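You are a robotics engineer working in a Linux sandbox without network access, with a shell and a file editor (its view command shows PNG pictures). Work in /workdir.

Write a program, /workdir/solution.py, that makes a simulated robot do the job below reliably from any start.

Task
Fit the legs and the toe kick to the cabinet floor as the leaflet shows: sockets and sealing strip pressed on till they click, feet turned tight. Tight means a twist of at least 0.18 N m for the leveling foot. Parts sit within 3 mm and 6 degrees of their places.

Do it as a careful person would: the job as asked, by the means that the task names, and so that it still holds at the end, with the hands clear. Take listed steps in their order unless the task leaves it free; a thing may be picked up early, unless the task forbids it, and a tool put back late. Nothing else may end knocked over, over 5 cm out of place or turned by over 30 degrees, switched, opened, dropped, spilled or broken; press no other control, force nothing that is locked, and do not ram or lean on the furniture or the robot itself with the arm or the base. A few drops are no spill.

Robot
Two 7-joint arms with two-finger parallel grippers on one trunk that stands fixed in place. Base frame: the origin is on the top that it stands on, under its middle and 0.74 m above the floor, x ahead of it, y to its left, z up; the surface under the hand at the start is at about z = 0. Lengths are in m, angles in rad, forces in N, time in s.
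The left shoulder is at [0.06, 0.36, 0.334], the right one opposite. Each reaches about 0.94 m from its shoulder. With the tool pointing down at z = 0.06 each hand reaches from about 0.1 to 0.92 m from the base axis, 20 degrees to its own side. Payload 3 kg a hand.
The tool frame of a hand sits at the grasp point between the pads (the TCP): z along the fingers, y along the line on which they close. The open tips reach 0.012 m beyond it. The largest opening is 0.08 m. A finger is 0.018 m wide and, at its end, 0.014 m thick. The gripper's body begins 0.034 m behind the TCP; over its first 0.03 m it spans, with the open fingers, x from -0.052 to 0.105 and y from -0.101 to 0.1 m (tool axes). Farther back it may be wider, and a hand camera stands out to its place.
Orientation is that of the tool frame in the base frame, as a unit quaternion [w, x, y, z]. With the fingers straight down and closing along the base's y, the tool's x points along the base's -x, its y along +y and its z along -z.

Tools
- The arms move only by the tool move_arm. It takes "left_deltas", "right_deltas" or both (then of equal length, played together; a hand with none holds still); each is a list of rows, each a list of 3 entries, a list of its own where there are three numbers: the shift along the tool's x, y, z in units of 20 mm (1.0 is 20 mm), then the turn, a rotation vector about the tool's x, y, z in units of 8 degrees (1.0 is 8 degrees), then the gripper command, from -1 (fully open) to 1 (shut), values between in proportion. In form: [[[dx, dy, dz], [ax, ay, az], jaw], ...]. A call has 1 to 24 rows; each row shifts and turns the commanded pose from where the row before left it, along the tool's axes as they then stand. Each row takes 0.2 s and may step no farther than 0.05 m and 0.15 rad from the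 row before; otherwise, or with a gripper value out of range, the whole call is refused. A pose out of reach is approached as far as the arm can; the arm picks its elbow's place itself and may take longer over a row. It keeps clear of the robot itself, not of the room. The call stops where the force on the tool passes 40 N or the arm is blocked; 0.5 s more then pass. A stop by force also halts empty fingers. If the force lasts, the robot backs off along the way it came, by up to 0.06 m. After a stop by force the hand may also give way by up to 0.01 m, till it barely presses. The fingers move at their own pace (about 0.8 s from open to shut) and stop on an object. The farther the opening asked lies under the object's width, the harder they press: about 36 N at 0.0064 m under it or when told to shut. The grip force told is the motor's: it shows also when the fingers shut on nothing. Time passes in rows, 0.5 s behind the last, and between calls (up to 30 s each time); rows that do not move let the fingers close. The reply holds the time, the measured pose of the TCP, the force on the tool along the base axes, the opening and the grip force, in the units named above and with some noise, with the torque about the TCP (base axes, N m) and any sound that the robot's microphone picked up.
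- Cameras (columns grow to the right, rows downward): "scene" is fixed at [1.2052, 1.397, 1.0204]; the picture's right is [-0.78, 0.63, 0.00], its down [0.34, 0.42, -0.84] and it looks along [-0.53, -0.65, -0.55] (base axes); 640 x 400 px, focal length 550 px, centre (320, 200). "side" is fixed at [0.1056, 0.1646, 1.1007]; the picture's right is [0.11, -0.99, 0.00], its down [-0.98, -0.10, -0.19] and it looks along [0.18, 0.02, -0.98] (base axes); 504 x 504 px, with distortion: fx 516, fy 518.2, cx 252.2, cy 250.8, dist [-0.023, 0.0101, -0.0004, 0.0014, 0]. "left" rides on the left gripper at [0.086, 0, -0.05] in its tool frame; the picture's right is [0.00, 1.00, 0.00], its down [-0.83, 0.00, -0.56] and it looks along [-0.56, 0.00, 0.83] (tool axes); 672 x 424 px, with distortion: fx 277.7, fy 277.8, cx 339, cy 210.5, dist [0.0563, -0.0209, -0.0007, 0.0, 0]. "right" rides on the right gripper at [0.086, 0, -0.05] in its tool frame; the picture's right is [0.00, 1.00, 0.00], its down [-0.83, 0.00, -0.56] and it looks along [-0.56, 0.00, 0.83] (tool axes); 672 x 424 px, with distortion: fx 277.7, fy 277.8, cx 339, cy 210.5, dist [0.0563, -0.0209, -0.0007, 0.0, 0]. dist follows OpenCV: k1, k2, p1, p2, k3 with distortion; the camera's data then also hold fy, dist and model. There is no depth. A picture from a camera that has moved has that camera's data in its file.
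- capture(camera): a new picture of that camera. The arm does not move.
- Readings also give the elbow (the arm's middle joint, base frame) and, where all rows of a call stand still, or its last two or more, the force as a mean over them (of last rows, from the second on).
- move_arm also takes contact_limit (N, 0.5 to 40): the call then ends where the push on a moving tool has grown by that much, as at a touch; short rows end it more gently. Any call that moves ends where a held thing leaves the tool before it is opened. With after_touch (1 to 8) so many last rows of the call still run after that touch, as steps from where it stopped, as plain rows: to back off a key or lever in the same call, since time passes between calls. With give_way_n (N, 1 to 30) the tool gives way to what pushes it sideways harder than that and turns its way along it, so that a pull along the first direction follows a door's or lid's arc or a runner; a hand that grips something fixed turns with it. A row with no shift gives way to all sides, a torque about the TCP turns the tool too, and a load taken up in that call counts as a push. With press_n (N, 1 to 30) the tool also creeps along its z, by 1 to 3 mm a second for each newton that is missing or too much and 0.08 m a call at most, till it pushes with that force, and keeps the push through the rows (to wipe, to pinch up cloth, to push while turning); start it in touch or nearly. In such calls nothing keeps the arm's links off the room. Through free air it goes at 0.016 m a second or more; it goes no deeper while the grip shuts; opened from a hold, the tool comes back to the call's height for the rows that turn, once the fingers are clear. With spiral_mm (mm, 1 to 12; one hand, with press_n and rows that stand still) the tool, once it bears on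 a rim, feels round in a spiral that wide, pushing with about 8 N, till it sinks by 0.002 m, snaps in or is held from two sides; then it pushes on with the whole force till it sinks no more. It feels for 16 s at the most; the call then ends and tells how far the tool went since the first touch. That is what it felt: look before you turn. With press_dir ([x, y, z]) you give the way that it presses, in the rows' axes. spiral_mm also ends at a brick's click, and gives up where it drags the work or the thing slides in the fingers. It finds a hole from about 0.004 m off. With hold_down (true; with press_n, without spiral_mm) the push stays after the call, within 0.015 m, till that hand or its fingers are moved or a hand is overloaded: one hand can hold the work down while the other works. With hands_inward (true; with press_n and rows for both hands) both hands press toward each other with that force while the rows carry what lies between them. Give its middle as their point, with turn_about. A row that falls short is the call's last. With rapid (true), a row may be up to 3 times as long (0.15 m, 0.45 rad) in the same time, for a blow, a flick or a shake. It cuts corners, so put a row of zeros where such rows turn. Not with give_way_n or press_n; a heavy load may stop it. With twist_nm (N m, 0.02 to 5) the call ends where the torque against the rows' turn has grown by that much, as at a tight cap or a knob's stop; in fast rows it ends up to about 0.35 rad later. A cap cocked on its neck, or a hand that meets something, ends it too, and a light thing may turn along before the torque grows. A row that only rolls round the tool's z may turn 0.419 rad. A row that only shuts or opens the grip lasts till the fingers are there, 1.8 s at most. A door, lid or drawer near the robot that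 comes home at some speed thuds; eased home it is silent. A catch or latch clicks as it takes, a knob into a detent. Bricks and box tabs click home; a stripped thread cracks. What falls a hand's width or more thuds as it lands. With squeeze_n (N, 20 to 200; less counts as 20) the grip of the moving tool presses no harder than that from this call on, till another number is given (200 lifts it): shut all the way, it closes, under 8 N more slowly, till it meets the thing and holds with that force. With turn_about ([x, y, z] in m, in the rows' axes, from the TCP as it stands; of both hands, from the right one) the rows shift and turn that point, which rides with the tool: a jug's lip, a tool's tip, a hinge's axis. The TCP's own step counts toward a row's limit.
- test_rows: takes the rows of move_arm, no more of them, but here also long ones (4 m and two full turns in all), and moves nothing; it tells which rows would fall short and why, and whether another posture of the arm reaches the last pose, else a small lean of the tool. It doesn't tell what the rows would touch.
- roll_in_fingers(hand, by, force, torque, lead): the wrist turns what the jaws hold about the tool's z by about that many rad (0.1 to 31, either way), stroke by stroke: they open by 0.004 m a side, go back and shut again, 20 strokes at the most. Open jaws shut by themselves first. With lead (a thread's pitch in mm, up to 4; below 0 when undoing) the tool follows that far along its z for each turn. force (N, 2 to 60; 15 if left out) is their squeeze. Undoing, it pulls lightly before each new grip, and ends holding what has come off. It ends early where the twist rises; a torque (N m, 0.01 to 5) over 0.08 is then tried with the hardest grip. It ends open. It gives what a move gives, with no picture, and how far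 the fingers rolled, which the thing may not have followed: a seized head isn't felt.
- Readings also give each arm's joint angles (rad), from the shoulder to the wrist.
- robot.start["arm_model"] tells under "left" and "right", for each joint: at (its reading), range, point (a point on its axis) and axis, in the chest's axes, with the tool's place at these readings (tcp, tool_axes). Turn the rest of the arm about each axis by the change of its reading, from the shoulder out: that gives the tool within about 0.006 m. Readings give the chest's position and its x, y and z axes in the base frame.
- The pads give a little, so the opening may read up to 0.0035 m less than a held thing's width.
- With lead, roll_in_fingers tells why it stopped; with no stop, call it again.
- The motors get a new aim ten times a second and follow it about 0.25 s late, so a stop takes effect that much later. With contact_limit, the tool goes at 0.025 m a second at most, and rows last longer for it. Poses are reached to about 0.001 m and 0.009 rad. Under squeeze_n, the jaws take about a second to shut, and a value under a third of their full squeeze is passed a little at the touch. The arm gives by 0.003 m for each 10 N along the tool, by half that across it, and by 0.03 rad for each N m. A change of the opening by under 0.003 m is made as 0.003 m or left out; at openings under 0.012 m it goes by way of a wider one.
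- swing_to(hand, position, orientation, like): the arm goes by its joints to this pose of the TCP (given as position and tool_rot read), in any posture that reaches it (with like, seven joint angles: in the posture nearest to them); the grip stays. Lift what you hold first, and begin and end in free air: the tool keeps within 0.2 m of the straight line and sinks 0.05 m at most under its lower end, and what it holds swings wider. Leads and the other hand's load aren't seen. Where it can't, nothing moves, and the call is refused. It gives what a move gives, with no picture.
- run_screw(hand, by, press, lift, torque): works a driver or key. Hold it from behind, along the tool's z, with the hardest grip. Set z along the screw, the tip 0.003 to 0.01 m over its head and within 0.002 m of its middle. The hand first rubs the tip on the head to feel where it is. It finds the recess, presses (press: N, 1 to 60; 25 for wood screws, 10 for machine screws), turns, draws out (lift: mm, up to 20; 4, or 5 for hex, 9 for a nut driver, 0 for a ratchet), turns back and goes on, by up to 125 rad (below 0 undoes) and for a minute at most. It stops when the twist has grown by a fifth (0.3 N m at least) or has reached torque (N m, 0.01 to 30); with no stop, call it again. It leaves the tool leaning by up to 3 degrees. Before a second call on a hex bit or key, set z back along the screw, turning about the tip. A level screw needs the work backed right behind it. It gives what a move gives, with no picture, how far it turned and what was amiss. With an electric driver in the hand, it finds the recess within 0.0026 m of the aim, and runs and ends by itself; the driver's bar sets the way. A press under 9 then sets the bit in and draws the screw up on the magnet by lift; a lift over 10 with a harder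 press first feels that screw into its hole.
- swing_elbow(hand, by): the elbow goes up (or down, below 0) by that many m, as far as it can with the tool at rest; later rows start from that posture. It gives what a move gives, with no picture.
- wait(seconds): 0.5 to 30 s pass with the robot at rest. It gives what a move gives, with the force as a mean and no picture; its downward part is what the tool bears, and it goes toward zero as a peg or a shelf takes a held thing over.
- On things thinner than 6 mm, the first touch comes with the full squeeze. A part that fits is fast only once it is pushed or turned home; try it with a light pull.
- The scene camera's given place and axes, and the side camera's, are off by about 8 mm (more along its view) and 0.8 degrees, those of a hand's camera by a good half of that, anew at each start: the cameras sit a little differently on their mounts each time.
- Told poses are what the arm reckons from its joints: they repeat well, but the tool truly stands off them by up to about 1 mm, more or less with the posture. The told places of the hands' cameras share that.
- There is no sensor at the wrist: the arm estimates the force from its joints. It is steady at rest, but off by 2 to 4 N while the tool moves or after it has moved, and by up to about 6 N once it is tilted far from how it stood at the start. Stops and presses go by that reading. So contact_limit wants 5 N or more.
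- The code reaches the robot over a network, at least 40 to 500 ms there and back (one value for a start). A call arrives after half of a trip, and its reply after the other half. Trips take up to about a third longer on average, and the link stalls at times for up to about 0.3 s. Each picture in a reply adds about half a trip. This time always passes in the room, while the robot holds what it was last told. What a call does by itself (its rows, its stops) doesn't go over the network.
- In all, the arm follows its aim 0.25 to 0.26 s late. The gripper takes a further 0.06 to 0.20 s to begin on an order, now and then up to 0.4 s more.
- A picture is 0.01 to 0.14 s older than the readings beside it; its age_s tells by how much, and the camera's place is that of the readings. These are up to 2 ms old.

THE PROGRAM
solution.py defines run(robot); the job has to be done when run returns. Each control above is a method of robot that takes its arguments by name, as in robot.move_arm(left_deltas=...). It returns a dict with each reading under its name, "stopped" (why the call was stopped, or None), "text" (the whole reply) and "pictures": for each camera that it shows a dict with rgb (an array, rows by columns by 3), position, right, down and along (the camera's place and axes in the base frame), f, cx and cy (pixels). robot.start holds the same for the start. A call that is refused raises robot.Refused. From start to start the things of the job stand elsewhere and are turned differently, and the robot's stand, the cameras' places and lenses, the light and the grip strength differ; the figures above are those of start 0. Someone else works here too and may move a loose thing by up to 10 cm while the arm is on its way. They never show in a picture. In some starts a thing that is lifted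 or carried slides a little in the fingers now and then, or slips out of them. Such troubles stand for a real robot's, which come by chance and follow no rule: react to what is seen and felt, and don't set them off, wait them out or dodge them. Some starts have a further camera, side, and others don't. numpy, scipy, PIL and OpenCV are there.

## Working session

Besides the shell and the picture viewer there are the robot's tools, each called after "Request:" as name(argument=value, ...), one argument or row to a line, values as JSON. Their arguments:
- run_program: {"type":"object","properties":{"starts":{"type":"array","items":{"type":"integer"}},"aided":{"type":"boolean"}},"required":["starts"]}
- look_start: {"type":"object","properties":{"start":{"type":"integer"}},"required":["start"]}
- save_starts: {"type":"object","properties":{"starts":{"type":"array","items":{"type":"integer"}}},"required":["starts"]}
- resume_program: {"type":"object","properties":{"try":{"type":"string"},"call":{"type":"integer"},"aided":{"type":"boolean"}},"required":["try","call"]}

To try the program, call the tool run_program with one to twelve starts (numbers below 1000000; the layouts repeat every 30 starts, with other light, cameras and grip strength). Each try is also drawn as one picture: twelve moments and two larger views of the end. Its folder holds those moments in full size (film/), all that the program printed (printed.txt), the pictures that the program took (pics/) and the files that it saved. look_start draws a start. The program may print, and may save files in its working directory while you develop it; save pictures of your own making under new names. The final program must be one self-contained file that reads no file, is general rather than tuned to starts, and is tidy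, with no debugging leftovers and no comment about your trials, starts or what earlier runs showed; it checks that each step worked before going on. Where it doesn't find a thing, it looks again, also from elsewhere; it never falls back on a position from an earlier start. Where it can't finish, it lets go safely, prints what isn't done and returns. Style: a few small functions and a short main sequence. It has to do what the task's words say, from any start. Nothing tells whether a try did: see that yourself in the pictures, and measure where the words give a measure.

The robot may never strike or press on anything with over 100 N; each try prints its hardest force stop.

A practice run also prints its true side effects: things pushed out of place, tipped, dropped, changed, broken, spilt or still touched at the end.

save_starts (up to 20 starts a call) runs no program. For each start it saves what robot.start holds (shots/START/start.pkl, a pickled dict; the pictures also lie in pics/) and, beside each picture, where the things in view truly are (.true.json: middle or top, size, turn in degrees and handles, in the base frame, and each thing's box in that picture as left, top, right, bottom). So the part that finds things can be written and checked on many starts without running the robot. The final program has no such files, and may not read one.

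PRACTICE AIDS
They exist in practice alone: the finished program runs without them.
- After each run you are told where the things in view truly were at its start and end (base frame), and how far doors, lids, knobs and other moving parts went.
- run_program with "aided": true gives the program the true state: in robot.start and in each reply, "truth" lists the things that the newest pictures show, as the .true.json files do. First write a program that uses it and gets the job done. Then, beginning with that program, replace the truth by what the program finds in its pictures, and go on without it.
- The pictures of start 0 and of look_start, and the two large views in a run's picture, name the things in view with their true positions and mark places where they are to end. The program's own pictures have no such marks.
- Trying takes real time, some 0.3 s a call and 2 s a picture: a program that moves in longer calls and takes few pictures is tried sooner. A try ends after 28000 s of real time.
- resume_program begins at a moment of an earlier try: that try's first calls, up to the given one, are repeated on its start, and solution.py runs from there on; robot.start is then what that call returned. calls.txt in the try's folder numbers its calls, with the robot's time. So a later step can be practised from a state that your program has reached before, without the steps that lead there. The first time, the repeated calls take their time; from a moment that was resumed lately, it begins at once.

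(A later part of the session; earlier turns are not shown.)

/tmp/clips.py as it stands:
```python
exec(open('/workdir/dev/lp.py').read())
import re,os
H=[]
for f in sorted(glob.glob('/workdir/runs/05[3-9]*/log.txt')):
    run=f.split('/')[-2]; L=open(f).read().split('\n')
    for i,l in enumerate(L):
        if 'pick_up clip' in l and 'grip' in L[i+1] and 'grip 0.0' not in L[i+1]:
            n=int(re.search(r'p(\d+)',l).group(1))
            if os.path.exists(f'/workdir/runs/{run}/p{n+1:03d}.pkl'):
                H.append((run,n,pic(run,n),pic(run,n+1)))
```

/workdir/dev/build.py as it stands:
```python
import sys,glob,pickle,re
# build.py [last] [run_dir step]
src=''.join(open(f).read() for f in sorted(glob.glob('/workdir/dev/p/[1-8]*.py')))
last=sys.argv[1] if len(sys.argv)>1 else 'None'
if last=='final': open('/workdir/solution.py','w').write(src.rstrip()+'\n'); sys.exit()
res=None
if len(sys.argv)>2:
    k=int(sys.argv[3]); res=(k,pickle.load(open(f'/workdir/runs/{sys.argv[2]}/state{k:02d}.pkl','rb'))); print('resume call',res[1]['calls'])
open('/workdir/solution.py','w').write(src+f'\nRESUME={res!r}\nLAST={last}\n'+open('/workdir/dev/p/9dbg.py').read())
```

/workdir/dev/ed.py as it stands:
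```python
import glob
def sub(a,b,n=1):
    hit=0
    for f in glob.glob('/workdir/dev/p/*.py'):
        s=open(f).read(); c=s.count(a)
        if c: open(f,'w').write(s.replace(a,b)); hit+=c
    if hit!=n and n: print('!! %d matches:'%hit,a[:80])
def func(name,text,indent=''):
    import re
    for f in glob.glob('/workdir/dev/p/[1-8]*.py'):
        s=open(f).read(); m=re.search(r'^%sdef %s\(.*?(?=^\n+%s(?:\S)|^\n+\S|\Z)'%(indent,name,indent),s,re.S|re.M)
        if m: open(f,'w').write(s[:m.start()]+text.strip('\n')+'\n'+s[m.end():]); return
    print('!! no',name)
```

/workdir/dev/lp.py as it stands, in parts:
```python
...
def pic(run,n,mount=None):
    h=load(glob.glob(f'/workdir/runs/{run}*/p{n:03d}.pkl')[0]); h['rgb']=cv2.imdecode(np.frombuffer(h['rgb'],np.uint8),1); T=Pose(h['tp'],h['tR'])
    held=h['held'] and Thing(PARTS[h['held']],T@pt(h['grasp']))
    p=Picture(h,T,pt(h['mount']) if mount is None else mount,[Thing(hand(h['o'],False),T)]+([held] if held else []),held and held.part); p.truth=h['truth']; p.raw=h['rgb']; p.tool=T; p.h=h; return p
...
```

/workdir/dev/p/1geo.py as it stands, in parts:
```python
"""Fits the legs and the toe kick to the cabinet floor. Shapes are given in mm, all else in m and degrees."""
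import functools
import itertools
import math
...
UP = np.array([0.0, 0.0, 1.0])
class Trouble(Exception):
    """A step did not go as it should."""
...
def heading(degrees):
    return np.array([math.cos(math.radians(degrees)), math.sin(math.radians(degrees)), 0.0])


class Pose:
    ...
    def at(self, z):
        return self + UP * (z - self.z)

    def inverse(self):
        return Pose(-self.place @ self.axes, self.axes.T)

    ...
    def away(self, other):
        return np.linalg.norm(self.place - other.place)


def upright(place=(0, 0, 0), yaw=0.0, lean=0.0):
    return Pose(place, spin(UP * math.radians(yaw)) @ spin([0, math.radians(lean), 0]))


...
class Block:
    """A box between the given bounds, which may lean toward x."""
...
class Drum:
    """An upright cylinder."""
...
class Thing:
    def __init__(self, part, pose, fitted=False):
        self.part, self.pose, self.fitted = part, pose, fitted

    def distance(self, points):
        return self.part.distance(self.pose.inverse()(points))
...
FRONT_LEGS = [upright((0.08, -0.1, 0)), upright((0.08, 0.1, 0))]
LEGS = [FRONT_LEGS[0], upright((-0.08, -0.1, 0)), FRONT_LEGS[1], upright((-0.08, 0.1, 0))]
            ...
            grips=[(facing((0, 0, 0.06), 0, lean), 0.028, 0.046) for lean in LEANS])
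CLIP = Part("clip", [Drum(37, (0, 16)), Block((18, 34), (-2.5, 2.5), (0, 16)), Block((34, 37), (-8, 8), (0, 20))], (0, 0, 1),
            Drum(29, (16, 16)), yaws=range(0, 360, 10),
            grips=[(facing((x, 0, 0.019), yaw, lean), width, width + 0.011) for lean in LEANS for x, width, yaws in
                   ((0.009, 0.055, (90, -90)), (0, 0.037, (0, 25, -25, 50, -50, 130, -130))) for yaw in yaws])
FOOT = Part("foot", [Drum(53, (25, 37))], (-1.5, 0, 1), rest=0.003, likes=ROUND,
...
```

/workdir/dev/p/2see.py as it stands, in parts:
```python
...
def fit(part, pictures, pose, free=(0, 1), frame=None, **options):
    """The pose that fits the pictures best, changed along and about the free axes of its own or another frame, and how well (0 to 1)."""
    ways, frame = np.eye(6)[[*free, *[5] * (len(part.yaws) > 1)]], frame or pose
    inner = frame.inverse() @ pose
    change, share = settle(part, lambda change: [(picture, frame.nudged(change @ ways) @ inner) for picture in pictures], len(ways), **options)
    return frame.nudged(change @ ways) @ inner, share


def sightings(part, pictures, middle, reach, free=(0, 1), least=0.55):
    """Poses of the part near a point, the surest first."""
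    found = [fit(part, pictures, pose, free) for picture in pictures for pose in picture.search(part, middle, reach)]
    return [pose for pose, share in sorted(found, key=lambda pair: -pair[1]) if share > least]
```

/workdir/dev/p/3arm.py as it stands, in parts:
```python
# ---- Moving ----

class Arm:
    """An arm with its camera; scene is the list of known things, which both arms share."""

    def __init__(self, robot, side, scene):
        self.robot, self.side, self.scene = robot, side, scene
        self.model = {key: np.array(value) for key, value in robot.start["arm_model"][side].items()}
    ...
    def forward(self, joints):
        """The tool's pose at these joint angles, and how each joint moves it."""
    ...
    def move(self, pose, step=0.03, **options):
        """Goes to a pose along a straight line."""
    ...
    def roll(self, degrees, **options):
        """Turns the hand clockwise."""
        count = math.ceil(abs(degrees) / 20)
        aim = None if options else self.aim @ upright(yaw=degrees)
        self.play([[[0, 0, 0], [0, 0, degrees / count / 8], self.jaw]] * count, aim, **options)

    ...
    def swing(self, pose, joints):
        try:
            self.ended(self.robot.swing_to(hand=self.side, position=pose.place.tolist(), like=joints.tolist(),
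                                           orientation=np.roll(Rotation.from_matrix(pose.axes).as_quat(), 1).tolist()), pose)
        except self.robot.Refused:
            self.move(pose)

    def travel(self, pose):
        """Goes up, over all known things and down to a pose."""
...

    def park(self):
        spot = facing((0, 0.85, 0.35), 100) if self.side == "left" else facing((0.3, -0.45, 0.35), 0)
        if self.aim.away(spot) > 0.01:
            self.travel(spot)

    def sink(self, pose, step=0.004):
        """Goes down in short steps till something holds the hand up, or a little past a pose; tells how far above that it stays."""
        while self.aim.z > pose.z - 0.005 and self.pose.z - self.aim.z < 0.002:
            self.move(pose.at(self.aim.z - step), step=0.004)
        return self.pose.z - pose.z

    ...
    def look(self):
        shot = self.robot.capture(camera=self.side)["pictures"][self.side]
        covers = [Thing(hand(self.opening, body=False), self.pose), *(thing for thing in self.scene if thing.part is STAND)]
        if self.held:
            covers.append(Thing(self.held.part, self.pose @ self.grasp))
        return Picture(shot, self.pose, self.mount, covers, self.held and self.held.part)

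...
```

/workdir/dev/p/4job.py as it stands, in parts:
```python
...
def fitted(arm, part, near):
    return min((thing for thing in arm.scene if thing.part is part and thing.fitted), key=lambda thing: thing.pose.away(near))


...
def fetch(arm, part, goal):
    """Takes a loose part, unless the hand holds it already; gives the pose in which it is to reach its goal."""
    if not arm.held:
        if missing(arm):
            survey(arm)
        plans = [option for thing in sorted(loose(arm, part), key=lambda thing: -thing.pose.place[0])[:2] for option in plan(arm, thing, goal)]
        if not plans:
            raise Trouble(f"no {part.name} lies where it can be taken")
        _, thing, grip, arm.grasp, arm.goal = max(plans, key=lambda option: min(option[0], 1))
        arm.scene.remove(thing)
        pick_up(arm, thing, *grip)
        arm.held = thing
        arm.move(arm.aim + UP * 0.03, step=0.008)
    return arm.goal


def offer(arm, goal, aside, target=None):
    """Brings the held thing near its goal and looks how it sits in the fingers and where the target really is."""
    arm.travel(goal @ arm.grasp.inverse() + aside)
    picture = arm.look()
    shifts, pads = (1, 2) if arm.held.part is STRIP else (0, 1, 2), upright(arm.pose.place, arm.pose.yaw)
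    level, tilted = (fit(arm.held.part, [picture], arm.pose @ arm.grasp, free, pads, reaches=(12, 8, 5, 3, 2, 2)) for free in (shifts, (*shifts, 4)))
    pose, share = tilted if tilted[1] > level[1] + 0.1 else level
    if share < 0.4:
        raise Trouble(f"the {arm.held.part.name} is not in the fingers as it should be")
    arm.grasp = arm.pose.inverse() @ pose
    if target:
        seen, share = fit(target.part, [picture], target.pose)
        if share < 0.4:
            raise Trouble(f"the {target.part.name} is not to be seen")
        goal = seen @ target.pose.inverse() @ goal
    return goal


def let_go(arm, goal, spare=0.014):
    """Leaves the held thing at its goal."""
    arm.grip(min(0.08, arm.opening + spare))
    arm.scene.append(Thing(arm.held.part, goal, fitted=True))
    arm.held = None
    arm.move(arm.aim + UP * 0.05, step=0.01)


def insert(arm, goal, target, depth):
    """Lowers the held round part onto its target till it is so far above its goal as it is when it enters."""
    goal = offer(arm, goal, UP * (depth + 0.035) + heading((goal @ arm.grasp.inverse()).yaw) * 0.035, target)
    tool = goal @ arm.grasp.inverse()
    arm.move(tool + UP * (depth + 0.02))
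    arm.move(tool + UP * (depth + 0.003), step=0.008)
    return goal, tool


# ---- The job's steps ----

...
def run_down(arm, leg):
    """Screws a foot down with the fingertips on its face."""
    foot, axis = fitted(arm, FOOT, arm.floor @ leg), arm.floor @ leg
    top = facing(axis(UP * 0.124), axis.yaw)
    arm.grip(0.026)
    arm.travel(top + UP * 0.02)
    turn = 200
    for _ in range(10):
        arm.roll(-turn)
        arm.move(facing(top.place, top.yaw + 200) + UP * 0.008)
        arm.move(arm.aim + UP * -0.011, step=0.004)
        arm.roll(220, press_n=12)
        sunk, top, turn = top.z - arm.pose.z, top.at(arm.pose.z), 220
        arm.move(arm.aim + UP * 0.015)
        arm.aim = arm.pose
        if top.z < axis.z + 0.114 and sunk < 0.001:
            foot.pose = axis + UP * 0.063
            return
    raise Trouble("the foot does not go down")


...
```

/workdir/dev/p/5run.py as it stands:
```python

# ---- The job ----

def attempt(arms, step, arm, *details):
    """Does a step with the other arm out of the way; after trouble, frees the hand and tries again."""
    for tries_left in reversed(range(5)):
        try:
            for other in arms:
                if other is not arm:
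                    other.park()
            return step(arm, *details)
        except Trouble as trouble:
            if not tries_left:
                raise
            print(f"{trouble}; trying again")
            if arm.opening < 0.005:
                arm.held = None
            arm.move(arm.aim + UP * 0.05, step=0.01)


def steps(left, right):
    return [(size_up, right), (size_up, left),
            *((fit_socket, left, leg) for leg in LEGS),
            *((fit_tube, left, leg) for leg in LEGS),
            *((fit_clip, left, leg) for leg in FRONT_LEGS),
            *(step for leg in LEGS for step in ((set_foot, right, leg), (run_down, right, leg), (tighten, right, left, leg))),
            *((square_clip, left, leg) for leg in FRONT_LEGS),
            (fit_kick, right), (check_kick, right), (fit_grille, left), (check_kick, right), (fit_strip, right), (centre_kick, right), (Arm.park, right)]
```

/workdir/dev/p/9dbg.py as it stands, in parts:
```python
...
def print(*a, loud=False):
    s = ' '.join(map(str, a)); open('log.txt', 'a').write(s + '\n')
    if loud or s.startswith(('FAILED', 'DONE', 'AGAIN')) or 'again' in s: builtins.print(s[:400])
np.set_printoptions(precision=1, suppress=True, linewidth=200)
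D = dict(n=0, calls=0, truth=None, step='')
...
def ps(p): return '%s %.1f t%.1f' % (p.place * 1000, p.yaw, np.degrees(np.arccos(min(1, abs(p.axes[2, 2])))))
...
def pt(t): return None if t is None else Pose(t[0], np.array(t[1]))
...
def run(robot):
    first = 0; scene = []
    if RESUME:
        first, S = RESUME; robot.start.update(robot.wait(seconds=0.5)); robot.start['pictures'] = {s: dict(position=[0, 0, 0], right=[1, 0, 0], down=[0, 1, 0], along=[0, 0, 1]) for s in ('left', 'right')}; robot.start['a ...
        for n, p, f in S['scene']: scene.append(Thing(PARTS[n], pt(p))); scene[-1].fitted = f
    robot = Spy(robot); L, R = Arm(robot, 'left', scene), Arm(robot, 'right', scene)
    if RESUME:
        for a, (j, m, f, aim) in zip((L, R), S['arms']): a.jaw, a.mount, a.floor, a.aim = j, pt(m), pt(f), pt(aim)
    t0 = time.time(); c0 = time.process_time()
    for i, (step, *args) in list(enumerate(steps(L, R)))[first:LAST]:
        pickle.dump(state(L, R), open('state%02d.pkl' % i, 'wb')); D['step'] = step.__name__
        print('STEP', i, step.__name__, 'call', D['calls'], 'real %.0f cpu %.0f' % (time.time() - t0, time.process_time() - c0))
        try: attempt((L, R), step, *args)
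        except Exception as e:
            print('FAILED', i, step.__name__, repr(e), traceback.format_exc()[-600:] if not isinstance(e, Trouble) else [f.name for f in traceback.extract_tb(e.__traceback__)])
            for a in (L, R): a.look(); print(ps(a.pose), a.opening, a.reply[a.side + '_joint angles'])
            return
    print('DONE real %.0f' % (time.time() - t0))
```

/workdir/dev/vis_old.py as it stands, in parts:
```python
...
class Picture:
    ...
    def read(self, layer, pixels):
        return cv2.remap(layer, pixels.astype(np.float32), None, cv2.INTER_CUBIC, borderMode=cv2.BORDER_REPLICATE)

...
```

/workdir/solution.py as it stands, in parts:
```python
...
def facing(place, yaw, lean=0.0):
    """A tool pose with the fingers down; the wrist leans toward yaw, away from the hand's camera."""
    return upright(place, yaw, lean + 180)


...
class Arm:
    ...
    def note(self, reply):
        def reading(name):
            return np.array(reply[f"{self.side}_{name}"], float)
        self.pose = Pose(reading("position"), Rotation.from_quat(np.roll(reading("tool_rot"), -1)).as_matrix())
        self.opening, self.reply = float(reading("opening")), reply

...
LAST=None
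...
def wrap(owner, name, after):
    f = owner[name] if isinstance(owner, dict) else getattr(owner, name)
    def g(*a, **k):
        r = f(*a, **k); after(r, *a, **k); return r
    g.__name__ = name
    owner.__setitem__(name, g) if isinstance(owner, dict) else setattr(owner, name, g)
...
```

```bash
cd /workdir/dev; cat > /tmp/e.py <<'E'
import sys; sys.path.insert(0,'/workdir/dev')
from ed import *
sub('''[Drum(37, (0, 16)), Block((18, 34), (-2.5, 2.5), (0, 16)), Block((34, 37), (-8, 8), (0, 20))], (0, 0, 1),
            Drum(29, (16, 16))''','''[Drum(36.3, (0, 16)), Block((17, 34.3), (-2.5, 2.5), (0, 16)), Block((34.3, 37.5), (-8, 8), (0, 17))], (0, 0, 1),
            Drum(28.4, (16, 16))''')
sub('((0.009, 0.055, (90, -90)), (0, 0.037,','((0.0098, 0.056, (-90, 90)), (0, 0.037,')
sub('''        self.part, self.pose, self.fitted = part, pose, fitted
''','''        self.part, self.pose, self.fitted = part, pose, fitted
        self.nudges = itertools.cycle((0, 0, -0.001, 0.001))
''')
func('park','''
    def park(self):
        joints = np.array(PARKED[self.side])
        spot = self.forward(joints)[0]
        if self.aim.away(spot) > 0.01:
            self.travel(spot)
            self.swing(spot, joints)
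''','    ')
sub('''# ---- Moving ----

''','''# ---- Moving ----

# The parked left arm turns its shoulder's housing away from the work, where the right hand needs the room.
PARKED = {"left": (0.3, 0, -2, 2.2, 0, 0.94, 0), "right": (-0.35, -1, 0, 2.83, 0, 1.32, -0.35)}


''')
sub('''    if share < 0.4:
        raise Trouble(f"the {arm.held.part.name} is not in''','''    if share < 0.25:
        raise Trouble(f"the {arm.held.part.name} is not in''')
func('insert','''
def insert(arm, goal, target, depth):
    """Brings the held round part to the mouth of its target, so far above its goal; later tries aim a little to either side."""
    ahead = heading((goal @ arm.grasp.inverse()).yaw)
    goal = offer(arm, goal, UP * (depth + 0.035) + ahead * 0.035, target)
    tool = goal @ arm.grasp.inverse() + ahead * next(arm.held.nudges)
    arm.move(tool + UP * (depth + 0.02))
    arm.move(tool + UP * (depth + 0.003), step=0.008)
    return goal, tool
''')
sub('''        arm.held = thing
''','''        arm.held, thing.pose = thing, arm.pose @ arm.grasp
''')
sub('import functools\n','import contextlib\nimport functools\n')
open('/workdir/dev/p/5run.py','w').write('''

# ---- The job ----

def attempt(arms, step, arm, *details):
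    """Does a step with the other arm out of the way; after trouble, frees the hand and tries again."""
    for _ in range(5):
        try:
            for other in arms:
                if other is not arm:
                    other.park()
            step(arm, *details)
            return True
        except (Trouble, arm.robot.Refused) as trouble:
            print(f"{step.__name__}: {trouble}")
        with contextlib.suppress(Trouble):
            arm.move(arm.aim + UP * 0.05, step=0.01)
        if arm.opening < 0.005:
            arm.held = None
    return False


def withdraw(arm):
    """Sets down what the hand still holds where it was taken from, and takes the hand away."""
    with contextlib.suppress(Trouble):
        if arm.held:
            tool = arm.held.pose @ arm.grasp.inverse()
            arm.travel(tool + UP * 0.06)
            arm.sink(tool)
            let_go(arm, arm.held.pose, 0.01)
        arm.park()


def steps(left, right):
    return [(size_up, right), (size_up, left),
            *((fit_socket, left, leg) for leg in LEGS),
            *((fit_tube, left, leg) for leg in LEGS),
            *((fit_clip, left, leg) for leg in FRONT_LEGS),
            *(step for leg in LEGS for step in ((set_foot, right, leg), (run_down, right, leg), (tighten, right, left, leg))),
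            *((square_clip, left, leg) for leg in FRONT_LEGS),
            (fit_kick, right), (check_kick, right), (fit_grille, left), (check_kick, right), (fit_strip, right), (centre_kick, right)]


def run(robot):
    scene = []
    arms = Arm(robot, "left", scene), Arm(robot, "right", scene)
    todo = steps(*arms)
    while todo and attempt(arms, *todo[0]):
        del todo[0]
    for arm in arms:
        withdraw(arm)
    print("Not done: " + ", ".join(step.__name__ for step, *_ in todo) if todo else "All parts are fitted.")
''')
s=open('/workdir/dev/p/9dbg.py').read()
a=s.index("        try: attempt((L, R), step, *args)")
s=s[:a]+'''        try: ok = attempt((L, R), step, *args)
        except Exception as e: print('FAILED', traceback.format_exc()[-600:]); ok = False
        if not ok:
            print('FAILED', i, step.__name__)
            for a in (L, R): a.look(); print(ps(a.pose), a.opening, a.reply[a.side + '_joint angles'])
            break
    if LAST is None or not ok:
        for a in (L, R): withdraw(a)
    if ok: print('DONE real %.0f' % (time.time() - t0))
'''
s=s.replace("or 'again' in s:","or s.split(': ')[0] == D['step']:").replace("s[:400]","s[:130 if s[0].islower() else 700]")
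open('/workdir/dev/p/9dbg.py','w').write(s)
E
python3 /tmp/e.py; cat > /tmp/a.py <<'E'
exec(open('/tmp/clips.py').read())
for run,n,a,p in H:
    pose=p.tool@pt(p.h['grasp']); pads=upright(p.tool.place,p.tool.yaw)
    q,s=fit(CLIP,[p],pose,(0,1,2),pads,reaches=(12,8,5,3,2,2)); d=pads.inverse()(q.place)-pads.inverse()(pose.place)
    t=min([t for t in a.truth if t['name']=='toe kick clip'],key=lambda t:np.linalg.norm(np.array(t['centre'][:2])-a.tool.place[:2]))
    T=upright((*t['centre'][:2],0),t['yaw']+90)@Pose((-0.0098,0,0))
    r,s2=fit(CLIP,[a],T)
    print(run,d*1000,'%.2f'%s,'| table',(r.place-T.place)*1000,'%.1f %.2f'%(r.yaw-T.yaw,s2))
for st in (0,2,4,7):
    run=f'057_start{st}'; P=[pic(run,n) for n in range(18,22)]; print(st,[p.h['step'] for p in P][0],[(ps(q),round(fit(CLIP,P,q)[1],2)) for q in sightings(CLIP,P,(0.4,0.5,0),0.3)[::4]])
E
python3 /tmp/a.py
```

```text
055_start3 [-0.34  1.26 -0.36] 0.71 | table [-0.09 -1.44  0.  ] -0.5 0.96
055_start3 [-0.26  0.64  1.29] 0.54 | table [ 0.3  -0.64  0.  ] -0.2 0.93
057_start0 [-0.47  0.92  0.16] 0.77 | table [0.54 0.92 0.  ] -0.3 0.86
057_start0 [-0.2   0.93  0.13] 0.70 | table [0.12 0.55 0.  ] 0.1 0.95
057_start1 [ 0.18  1.04 -0.38] 0.80 | table [-0.83 -0.57  0.  ] 0.2 0.97
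057_start14 [ 0.46  0.82 -0.69] 0.72 | table [ 0.72 -0.84  0.  ] 0.7 0.89
057_start14 [ 0.59  0.79 -1.32] 0.56 | table [ 0.12 -1.35  0.  ] 0.3 0.94
057_start2 [-0.13  0.17  0.93] 0.35 | table [1.34 0.79 0.  ] -0.4 0.77
057_start4 [ 0.4   0.8  -0.42] 0.59 | table [ 0.08 -0.06  0.  ] -0.1 0.90
057_start4 [-0.08  0.76 -0.03] 0.62 | table [ 0.05 -0.64  0.  ] 0.0 0.94
057_start7 [ 0.1   0.73 -0.13] 0.75 | table [0.28 0.6  0.  ] -0.2 0.88
057_start7 [-0.53  0.69  1.16] 0.65 | table [0.95 1.52 0.  ] -0.5 0.84
0 size_up [('[427.84 609.12   0.  ] 12.4 t0.0', np.float64(0.93)), ('[303.51 615.56   0.  ] -0.3 t0.0', np.float64(0.93))]
2 size_up [('[271.06 620.9    0.  ] -1.6 t0.0', np.float64(0.88)), ('[433.28 626.05   0.  ] 4.0 t0.0', np.float64(0.88))]
4 size_up [('[285.75 625.01   0.  ] -16.3 t0.0', np.float64(0.87)), ('[368.12 611.82   0.  ] 4.4 t0.0', np.float64(0.83))]
7 size_up [('[439.11 619.31   0.  ] -18.6 t0.0', np.float64(0.88)), ('[252.28 596.32   0.  ] -4.3 t0.0', np.float64(0.87))]
```

```bash
cd /workdir/dev; python3 build.py 24 057_start7 20
```

```text
resume call 528
```

Request:
resume_program(
  try="057_start7",
  call=528,
  aided=true,
)

```text
start 7: the program ran to its end; ended at 1027 s after 86 calls; force stops 0; side effects: plinth foot0 is still touched; picture: runs/058_start7/film.png
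truly, at the start (base frame, m): leg tube middle [0.26, 0.54, 0.038], turned 0.0 degrees; leg tube middle [0.325, 0.54, 0.038], turned 0.0 degrees; leg tube middle [0.39, 0.54, 0.038], turned 0.0 degrees; leg tube middle [0.455, 0.54, 0.038], turned 0.0 degrees; toe kick clip middle [0.261, 0.595, 0.012], turned -93.0 degrees; toe kick clip middle [0.448, 0.616, 0.012], turned -109.0 degrees; toe kick middle [0.38, -0.146, 0.046], turned -180.0 degrees; vent grille middle [0.619, 0.537, 0.025], turned 13.0 degrees; leg socket middle [0.26, 0.46, 0.023], turned 0.0 degrees; leveling foot middle [0.255, -0.06, 0.022], turned 0.0 degrees; leg socket middle [0.325, 0.46, 0.023], turned 0.0 degrees; leveling foot middle [0.332, -0.06, 0.022], turned 0.0 degrees; leg socket middle [0.39, 0.46, 0.023], turned 0.0 degrees; leveling foot middle [0.409, -0.06, 0.022], turned 0.0 degrees; leg socket middle [0.455, 0.46, 0.023], turned 0.0 degrees; leveling foot middle [0.486, -0.06, 0.022], turned 0.0 degrees
truly, at the end (base frame, m): leg tube middle [0.263, 0.295, 0.06], turned -83.0 degrees; leg tube middle [0.423, 0.295, 0.061], turned 74.0 degrees; leg tube middle [0.263, 0.095, 0.061], turned 102.0 degrees; leg tube middle [0.423, 0.095, 0.061], turned 61.0 degrees; toe kick clip middle [0.433, 0.295, 0.057], turned -93.0 degrees; toe kick clip middle [0.433, 0.095, 0.057], turned -90.0 degrees; toe kick middle [0.38, -0.146, 0.046], turned -180.0 degrees; vent grille middle [0.619, 0.537, 0.025], turned 13.0 degrees; leg socket middle [0.263, 0.295, 0.026], turned -68.0 degrees; leveling foot middle [0.263, 0.295, 0.105], turned -19.0 degrees; leg socket middle [0.423, 0.295, 0.026], turned 42.0 degrees; leveling foot middle [0.423, 0.295, 0.1], turned -150.0 degrees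; leg socket middle [0.263, 0.095, 0.026], turned -31.0 degrees; leveling foot middle [0.263, 0.095, 0.1], turned 101.0 degrees; leg socket middle [0.423, 0.095, 0.026], turned 52.0 degrees; leveling foot middle [0.423, 0.095, 0.1], turned 53.0 degrees
run_down: the right arm stopped: stopped in row 1 (left hand): the arm was blocked (arm near the other arm); the commanded pose is
run_down: the right arm stopped: stopped in row 1 (left hand): the arm was blocked (arm near the other arm); the commanded pose is
run_down: the right arm stopped: stopped in row 1 (left hand): the arm was blocked (arm near the other arm); the commanded pose is
run_down: the right arm stopped: stopped in row 1 (left hand): the arm was blocked (arm near the other arm); the commanded pose is
run_down: the right arm stopped: stopped in row 1 (left hand): the arm was blocked (arm near the other arm); the commanded pose is
FAILED 22 run_down
```

```bash
cd /workdir/runs; cut -c1-250 058_start7/log.txt; python3 - <<'E'
import cv2
f=cv2.imread('/workdir/runs/058_start7/film.png'); cv2.imwrite('/tmp/m.png',f[600:,:640])
E
```

```text
STEP 20 tighten call 529 real 0 cpu 0
    grip 27.0 33.9
    grip 52.9 33.8
    twist 31 [-0.06, 0.11, -0.51]
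STEP 21 set_foot call 558 real 54 cpu 1
   pick [255.1 -60.5  38. ] 90.0 t12.0 w 0.054 ease 1.02 to -0 ease 1.03
   p48 pick_up foot 0.61 d [0.1 0.  0. ] [0. 0. 0.] -> [255.3 -60.5   3. ] -0.0 t0.0 TRUE [0.255, -0.06, 0.022] y0.0 t0 z[0.003, 0.04]
    grip 52.9 33.5
   p49 <genexpr> foot 0.69 d [-0.2  0.1  0. ] [0. 0. 0.] -> [298.2 295.  132.3] 0.2 t0.1 TRUE [0.298, 0.295, 0.151] y-90.0 t0 z[0.132, 0.17]
   p49 <genexpr> foot 0.68 d [ 0.1  0.1 -0.1] [ 0.  -0.3  0. ] -> [298.5 295.  132.2] 0.2 t0.3 TRUE [0.298, 0.295, 0.151] y-90.0 t0 z[0.132, 0.17]
   p49 offer tube 0.80 d [ 0.1 -0.1  0. ] [0. 0. 0.] -> [263.4 294.9  23. ] -0.1 t0.0 TRUE [0.263, 0.295, 0.061] y-60.0 t0 z[0.023, 0.098]
    sink -0.1 off [ 0.4  0.5 -0.1] f [-1.4 -1.7  6.4]
STEP 22 run_down call 577 real 101 cpu 5
    #585 move_arm ['the right forearm leant on something, up to 15 N']
    #591 move_arm ['the left upper arm leant on something, up to 4 N', 'stopped in row 1 (left hand): the arm was blocked (arm near the other arm); the commanded pose is now the measured one']
run_down: the right arm stopped: stopped in row 1 (left hand): the arm was blocked (arm near the other arm); the commanded pose is now the measured one
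    #592 move_arm ['stopped in row 1 (right hand): the arm was blocked (hand on something outside); the commanded pose is now the measured one']
    #601 move_arm ['stopped in row 1 (left hand): the arm was blocked (arm near the other arm); the commanded pose is now the measured one']
run_down: the right arm stopped: stopped in row 1 (left hand): the arm was blocked (arm near the other arm); the commanded pose is now the measured one
    #602 move_arm ['stopped in row 1 (left hand): the arm was blocked (arm near the other arm); the commanded pose is now the measured one']
    #604 move_arm ['stopped in row 1 (left hand): the arm was blocked (arm near the other arm); the commanded pose is now the measured one']
run_down: the right arm stopped: stopped in row 1 (left hand): the arm was blocked (arm near the other arm); the commanded pose is now the measured one
    #605 move_arm ['stopped in row 1 (left hand): the arm was blocked (arm near the other arm); the commanded pose is now the measured one']
    #607 move_arm ['stopped in row 1 (left hand): the arm was blocked (arm near the other arm); the commanded pose is now the measured one']
run_down: the right arm stopped: stopped in row 1 (left hand): the arm was blocked (arm near the other arm); the commanded pose is now the measured one
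    #608 move_arm ['stopped in row 1 (left hand): the arm was blocked (arm near the other arm); the commanded pose is now the measured one']
    #610 move_arm ['stopped in row 1 (left hand): the arm was blocked (arm near the other arm); the commanded pose is now the measured one']
run_down: the right arm stopped: stopped in row 1 (left hand): the arm was blocked (arm near the other arm); the commanded pose is now the measured one
    #611 move_arm ['stopped in row 1 (left hand): the arm was blocked (arm near the other arm); the commanded pose is now the measured one']
FAILED 22 run_down
[ -8.1 885.4 283.7] 97.4 t0.2 0.0699 [-1.539, 0.002, -0.161, 2.197, 0.002, 0.942, 0.0]
[263.3 295.4 135.5] -20.4 t0.2 0.0263 [1.239, 0.649, 0.035, 1.649, -0.019, 0.843, 1.635]
    #614 move_arm ['stopped in row 1 (left hand): the arm was blocked (arm near the other arm); the commanded pose is now the measured one']
```

View /workdir/runs/058_start7/film.png

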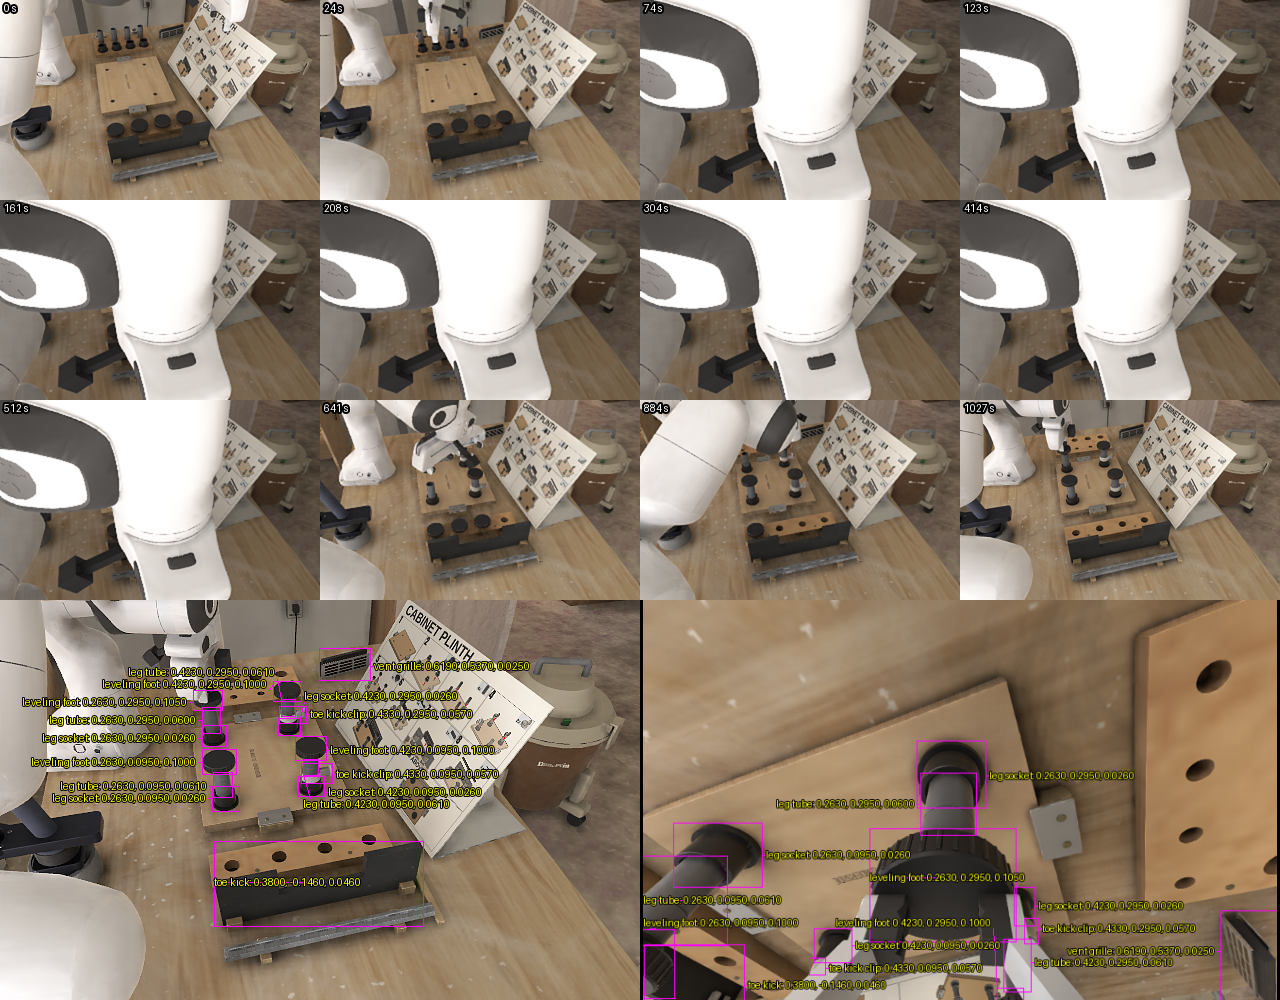

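```bash
cd /workdir/dev; python3 build.py 21 057_start7 21; cat >> ../solution.py <<'E'

def steps(L, R):
    def t(a):
        J = lambda s: print(s, a.reply['left_joint angles'], a.reply['text'][:0], loud=True)
        a.park(); J('park')
        for j in ((0.3, 0, -2, 2.2, 0, 0.94, 0), (0.3, 0.15, -2, 2.2, 0, 0.94, 0), (0.3, -0.25, -1.9, 2.2, 0.3, 0.94, 0)):
            j = np.array(j); spot = a.forward(j)[0]; spot = facing(spot.place + UP * 0.04, spot.yaw)
            a.swing(spot, j); J('swing'); a.note(a.robot.wait(seconds=3)); J('wait'); a.move(a.aim + UP * -0.02); J('move')
    return [None] * 21 + [(t, L)]
LAST = 22
E
```

```text
resume call 555
```

Request:
resume_program(
  try="057_start7",
  call=555,
)

```text
start 7: the program ran to its end; ended at 974 s after 14 calls; force stops 0; side effects: none; picture: runs/059_start7/film.png
truly, at the start (base frame, m): leg tube middle [0.26, 0.54, 0.038], turned 0.0 degrees; leg tube middle [0.325, 0.54, 0.038], turned 0.0 degrees; leg tube middle [0.39, 0.54, 0.038], turned 0.0 degrees; leg tube middle [0.455, 0.54, 0.038], turned 0.0 degrees; toe kick clip middle [0.261, 0.595, 0.012], turned -93.0 degrees; toe kick clip middle [0.448, 0.616, 0.012], turned -109.0 degrees; toe kick middle [0.38, -0.146, 0.046], turned -180.0 degrees; vent grille middle [0.619, 0.537, 0.025], turned 13.0 degrees; leg socket middle [0.26, 0.46, 0.023], turned 0.0 degrees; leveling foot middle [0.255, -0.06, 0.022], turned 0.0 degrees; leg socket middle [0.325, 0.46, 0.023], turned 0.0 degrees; leveling foot middle [0.332, -0.06, 0.022], turned 0.0 degrees; leg socket middle [0.39, 0.46, 0.023], turned 0.0 degrees; leveling foot middle [0.409, -0.06, 0.022], turned 0.0 degrees; leg socket middle [0.455, 0.46,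 0.023], turned 0.0 degrees; leveling foot middle [0.486, -0.06, 0.022], turned 0.0 degrees
truly, at the end (base frame, m): leg tube middle [0.263, 0.295, 0.061], turned -60.0 degrees; toe kick clip middle [0.432, 0.295, 0.057], turned -92.0 degrees; toe kick middle [0.38, -0.146, 0.046], turned -180.0 degrees; vent grille middle [0.619, 0.537, 0.025], turned 13.0 degrees; leg socket middle [0.263, 0.295, 0.026], turned -67.0 degrees; leveling foot middle [0.255, -0.06, 0.022], turned 0.0 degrees; leg socket middle [0.423, 0.295, 0.026], turned 42.0 degrees; leg socket middle [0.263, 0.095, 0.026], turned -31.0 degrees; leveling foot middle [0.263, 0.095, 0.1], turned 101.0 degrees; leg socket middle [0.423, 0.095, 0.026], turned 52.0 degrees; sealing strip middle [0.38, -0.215, 0.02], turned 0.0 degrees; black plug middle [0.31, -0.383, 0.007], turned -90.0 degrees; blue plug middle [0.265, -0.381, 0.007], turned -90.0 degrees; red plug middle [0.22, -0.383, 0.007], turned -90.0 degrees
park [-1.609, 0.002, -0.093, 2.199, 0.003, 0.944, 0.002] 
swing [0.209, 0.126, -1.939, 2.14, 0.136, 1.052, -0.098] 
wait [0.209, 0.126, -1.939, 2.14, 0.136, 1.052, -0.098] 
move [0.185, 0.07, -1.899, 2.169, 0.08, 0.998, -0.054] 
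swing [0.262, 0.161, -2.016, 2.077, 0.159, 1.138, -0.124] 
wait [0.26, 0.159, -2.016, 2.077, 0.159, 1.14, -0.124] 
move [0.246, 0.126, -1.986, 2.11, 0.131, 1.087, -0.101] 
swing [0.246, 0.077, -1.766, 2.187, 0.086, 0.97, 0.26] 
wait [0.244, 0.07, -1.763, 2.185, 0.084, 0.972, 0.26] 
move [0.29, -0.054, -1.785, 2.208, -0.066, 0.925, 0.37] 
DONE real 34
```

```bash
cd /workdir/dev; cat > /tmp/e.py <<'E'
import sys; sys.path.insert(0,'/workdir/dev')
from ed import *
sub('''            self.travel(spot)
''','''            self.travel(spot + UP * 0.05)
''')
sub('''    turn = 200
''','')
sub('''        arm.roll(-turn)
        arm.move(facing(top.place, top.yaw + 200) + UP * 0.008)''','''        arm.roll(arm.aim.yaw - top.yaw - 230)
        arm.move(facing(top.place, top.yaw + 230) + UP * 0.008)''')
sub('sunk, top, turn = top.z - arm.pose.z, top.at(arm.pose.z), 220','sunk, top = top.z - arm.pose.z, top.at(arm.pose.z)')
E
python3 /tmp/e.py; python3 build.py 24 057_start7 20
```

```text
resume call 528
```

Request:
resume_program(
  try="057_start7",
  call=528,
  aided=true,
)

```text
start 7: the program ran to its end; ended at 1113 s after 133 calls; force stops 0; side effects: none; picture: runs/060_start7/film.png
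truly, at the start (base frame, m): leg tube middle [0.26, 0.54, 0.038], turned 0.0 degrees; leg tube middle [0.325, 0.54, 0.038], turned 0.0 degrees; leg tube middle [0.39, 0.54, 0.038], turned 0.0 degrees; leg tube middle [0.455, 0.54, 0.038], turned 0.0 degrees; toe kick clip middle [0.261, 0.595, 0.012], turned -93.0 degrees; toe kick clip middle [0.448, 0.616, 0.012], turned -109.0 degrees; toe kick middle [0.38, -0.146, 0.046], turned -180.0 degrees; vent grille middle [0.619, 0.537, 0.025], turned 13.0 degrees; leg socket middle [0.26, 0.46, 0.023], turned 0.0 degrees; leveling foot middle [0.255, -0.06, 0.022], turned 0.0 degrees; leg socket middle [0.325, 0.46, 0.023], turned 0.0 degrees; leveling foot middle [0.332, -0.06, 0.022], turned 0.0 degrees; leg socket middle [0.39, 0.46, 0.023], turned 0.0 degrees; leveling foot middle [0.409, -0.06, 0.022], turned 0.0 degrees; leg socket middle [0.455, 0.46, 0.023], turned 0.0 degrees; leveling foot middle [0.486, -0.06, 0.022], turned 0.0 degrees
truly, at the end (base frame, m): leg tube middle [0.263, 0.295, 0.061], turned -134.0 degrees; leg tube middle [0.423, 0.295, 0.061], turned 74.0 degrees; leg tube middle [0.263, 0.095, 0.061], turned 102.0 degrees; leg tube middle [0.423, 0.095, 0.061], turned 61.0 degrees; toe kick clip middle [0.433, 0.295, 0.057], turned -93.0 degrees; toe kick clip middle [0.433, 0.095, 0.057], turned -90.0 degrees; toe kick middle [0.38, -0.146, 0.046], turned -180.0 degrees; vent grille middle [0.619, 0.537, 0.025], turned 13.0 degrees; leg socket middle [0.263, 0.295, 0.026], turned -69.0 degrees; leveling foot middle [0.263, 0.295, 0.1], turned -164.0 degrees; leg socket middle [0.423, 0.295, 0.026], turned 42.0 degrees; leveling foot middle [0.423, 0.295, 0.1], turned -150.0 degrees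; leg socket middle [0.263, 0.095, 0.026], turned -31.0 degrees; leveling foot middle [0.263, 0.095, 0.1], turned 101.0 degrees; leg socket middle [0.423, 0.095, 0.026], turned 52.0 degrees; leveling foot middle [0.423, 0.095, 0.1], turned 53.0 degrees
run_down: the right arm stopped: stopped in row 1 (left hand): the arm was blocked (arm near the other arm); the commanded pose is
run_down: the right arm stopped: stopped in row 1 (left hand): the arm was blocked (arm near the other arm); the commanded pose is
run_down: the right arm stopped: stopped in row 2 (left hand): the arm was blocked (arm near the other arm); the commanded pose is
DONE real 288
```

```bash
cd /workdir/runs; grep -v " p[0-9]" 060_start7/log.txt | cut -c1-200
```

```text
STEP 20 tighten call 529 real 0 cpu 0
    grip 27.0 34.1
    grip 52.9 33.7
    twist 31 [-0.14, 0.12, -0.67]
STEP 21 set_foot call 558 real 83 cpu 1
   pick [255.1 -60.5  38. ] 90.0 t12.0 w 0.054 ease 1.02 to -0 ease 1.03
    grip 52.9 34.2
    sink 0.0 off [-0.2  0.8  0. ] f [-1.4 -1.9  8.2]
STEP 22 run_down call 577 real 130 cpu 5
    REFUSED swing_to it found no way there; nothing moved
    #606 move_arm ['the right forearm leant on something, up to 5 N']
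    #607 move_arm ['stopped in row 1 (left hand): the arm was blocked (arm near the other arm); the commanded pose is now the measured one']
run_down: the right arm stopped: stopped in row 1 (left hand): the arm was blocked (arm near the other arm); the commanded pose is now the measured one
    #608 move_arm ['stopped in row 1 (left hand): the arm was blocked (arm near the other arm); the commanded pose is now the measured one']
    #610 move_arm ['stopped in row 1 (left hand): the arm was blocked (arm near the other arm); the commanded pose is now the measured one']
run_down: the right arm stopped: stopped in row 1 (left hand): the arm was blocked (arm near the other arm); the commanded pose is now the measured one
    #611 move_arm ['stopped in row 1 (right hand): the arm was blocked (hand on something outside); the commanded pose is now the measured one']
    #613 move_arm ['stopped in row 2 (left hand): the arm was blocked (arm near the other arm); the commanded pose is now the measured one']
run_down: the right arm stopped: stopped in row 2 (left hand): the arm was blocked (arm near the other arm); the commanded pose is now the measured one
    #614 move_arm ['stopped in row 1 (left hand): the arm was blocked (arm near the other arm); the commanded pose is now the measured one']
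    REFUSED swing_to it found no way there; nothing moved
STEP 23 tighten call 629 real 232 cpu 7
    grip 27.0 33.6
    grip 52.9 34.2
    grip 52.9 33.8
    twist 7 [0.33, 0.04, -0.55]
DONE real 288
```

```bash
cd /workdir/dev; python3 build.py 23 060_start7 22; cat >> ../solution.py <<'E'

wrap(Arm, 'note', lambda r, a, rep: print('  ', D['calls'], rep['left_joint angles'], rep['right_joint angles'], ps(a.pose)))
E
```

```text
resume call 577
```

Request:
resume_program(
  try="060_start7",
  call=577,
)

```text
start 7: the program ran to its end; ended at 1057 s after 55 calls; force stops 0; side effects: plinth foot0 is still touched; picture: runs/061_start7/film.png
truly, at the start (base frame, m): leg tube middle [0.26, 0.54, 0.038], turned 0.0 degrees; leg tube middle [0.325, 0.54, 0.038], turned 0.0 degrees; leg tube middle [0.39, 0.54, 0.038], turned 0.0 degrees; leg tube middle [0.455, 0.54, 0.038], turned 0.0 degrees; toe kick clip middle [0.261, 0.595, 0.012], turned -93.0 degrees; toe kick clip middle [0.448, 0.616, 0.012], turned -109.0 degrees; toe kick middle [0.38, -0.146, 0.046], turned -180.0 degrees; vent grille middle [0.619, 0.537, 0.025], turned 13.0 degrees; leg socket middle [0.26, 0.46, 0.023], turned 0.0 degrees; leveling foot middle [0.255, -0.06, 0.022], turned 0.0 degrees; leg socket middle [0.325, 0.46, 0.023], turned 0.0 degrees; leveling foot middle [0.332, -0.06, 0.022], turned 0.0 degrees; leg socket middle [0.39, 0.46, 0.023], turned 0.0 degrees; leveling foot middle [0.409, -0.06, 0.022], turned 0.0 degrees; leg socket middle [0.455, 0.46, 0.023], turned 0.0 degrees; leveling foot middle [0.486, -0.06, 0.022], turned 0.0 degrees
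truly, at the end (base frame, m): leg tube middle [0.263, 0.295, 0.06], turned 56.0 degrees; leg tube middle [0.423, 0.295, 0.061], turned 74.0 degrees; leg tube middle [0.263, 0.095, 0.061], turned 102.0 degrees; leg tube middle [0.423, 0.095, 0.061], turned 61.0 degrees; toe kick clip middle [0.433, 0.295, 0.057], turned -93.0 degrees; toe kick clip middle [0.433, 0.095, 0.057], turned -90.0 degrees; toe kick middle [0.38, -0.146, 0.046], turned -180.0 degrees; vent grille middle [0.619, 0.537, 0.025], turned 13.0 degrees; leg socket middle [0.263, 0.295, 0.026], turned -68.0 degrees; leveling foot middle [0.263, 0.295, 0.1], turned 50.0 degrees; leg socket middle [0.423, 0.295, 0.026], turned 42.0 degrees; leveling foot middle [0.423, 0.295, 0.1], turned -150.0 degrees; leg socket middle [0.263, 0.095, 0.026], turned -31.0 degrees; leveling foot middle [0.263, 0.095, 0.1], turned 101.0 degrees; leg socket middle [0.423, 0.095, 0.026], turned 52.0 degrees; leveling foot middle [0.423, 0.095, 0.1], turned 53.0 degrees
run_down: the right arm stopped: stopped in row 1 (left hand): the arm was blocked (arm near the other arm); the commanded pose is
run_down: the right arm stopped: stopped in row 1 (left hand): the arm was blocked (arm near the other arm); the commanded pose is
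run_down: the right arm stopped: stopped in row 1 (right hand): the arm was blocked (hand on something outside); the commanded pos
run_down: the right arm stopped: stopped in row 1 (right hand): the arm was blocked (hand on something outside); the commanded pos
run_down: the right arm stopped: stopped in row 1 (right hand): the arm was blocked (hand on something outside); the commanded pos
FAILED 22 run_down
```

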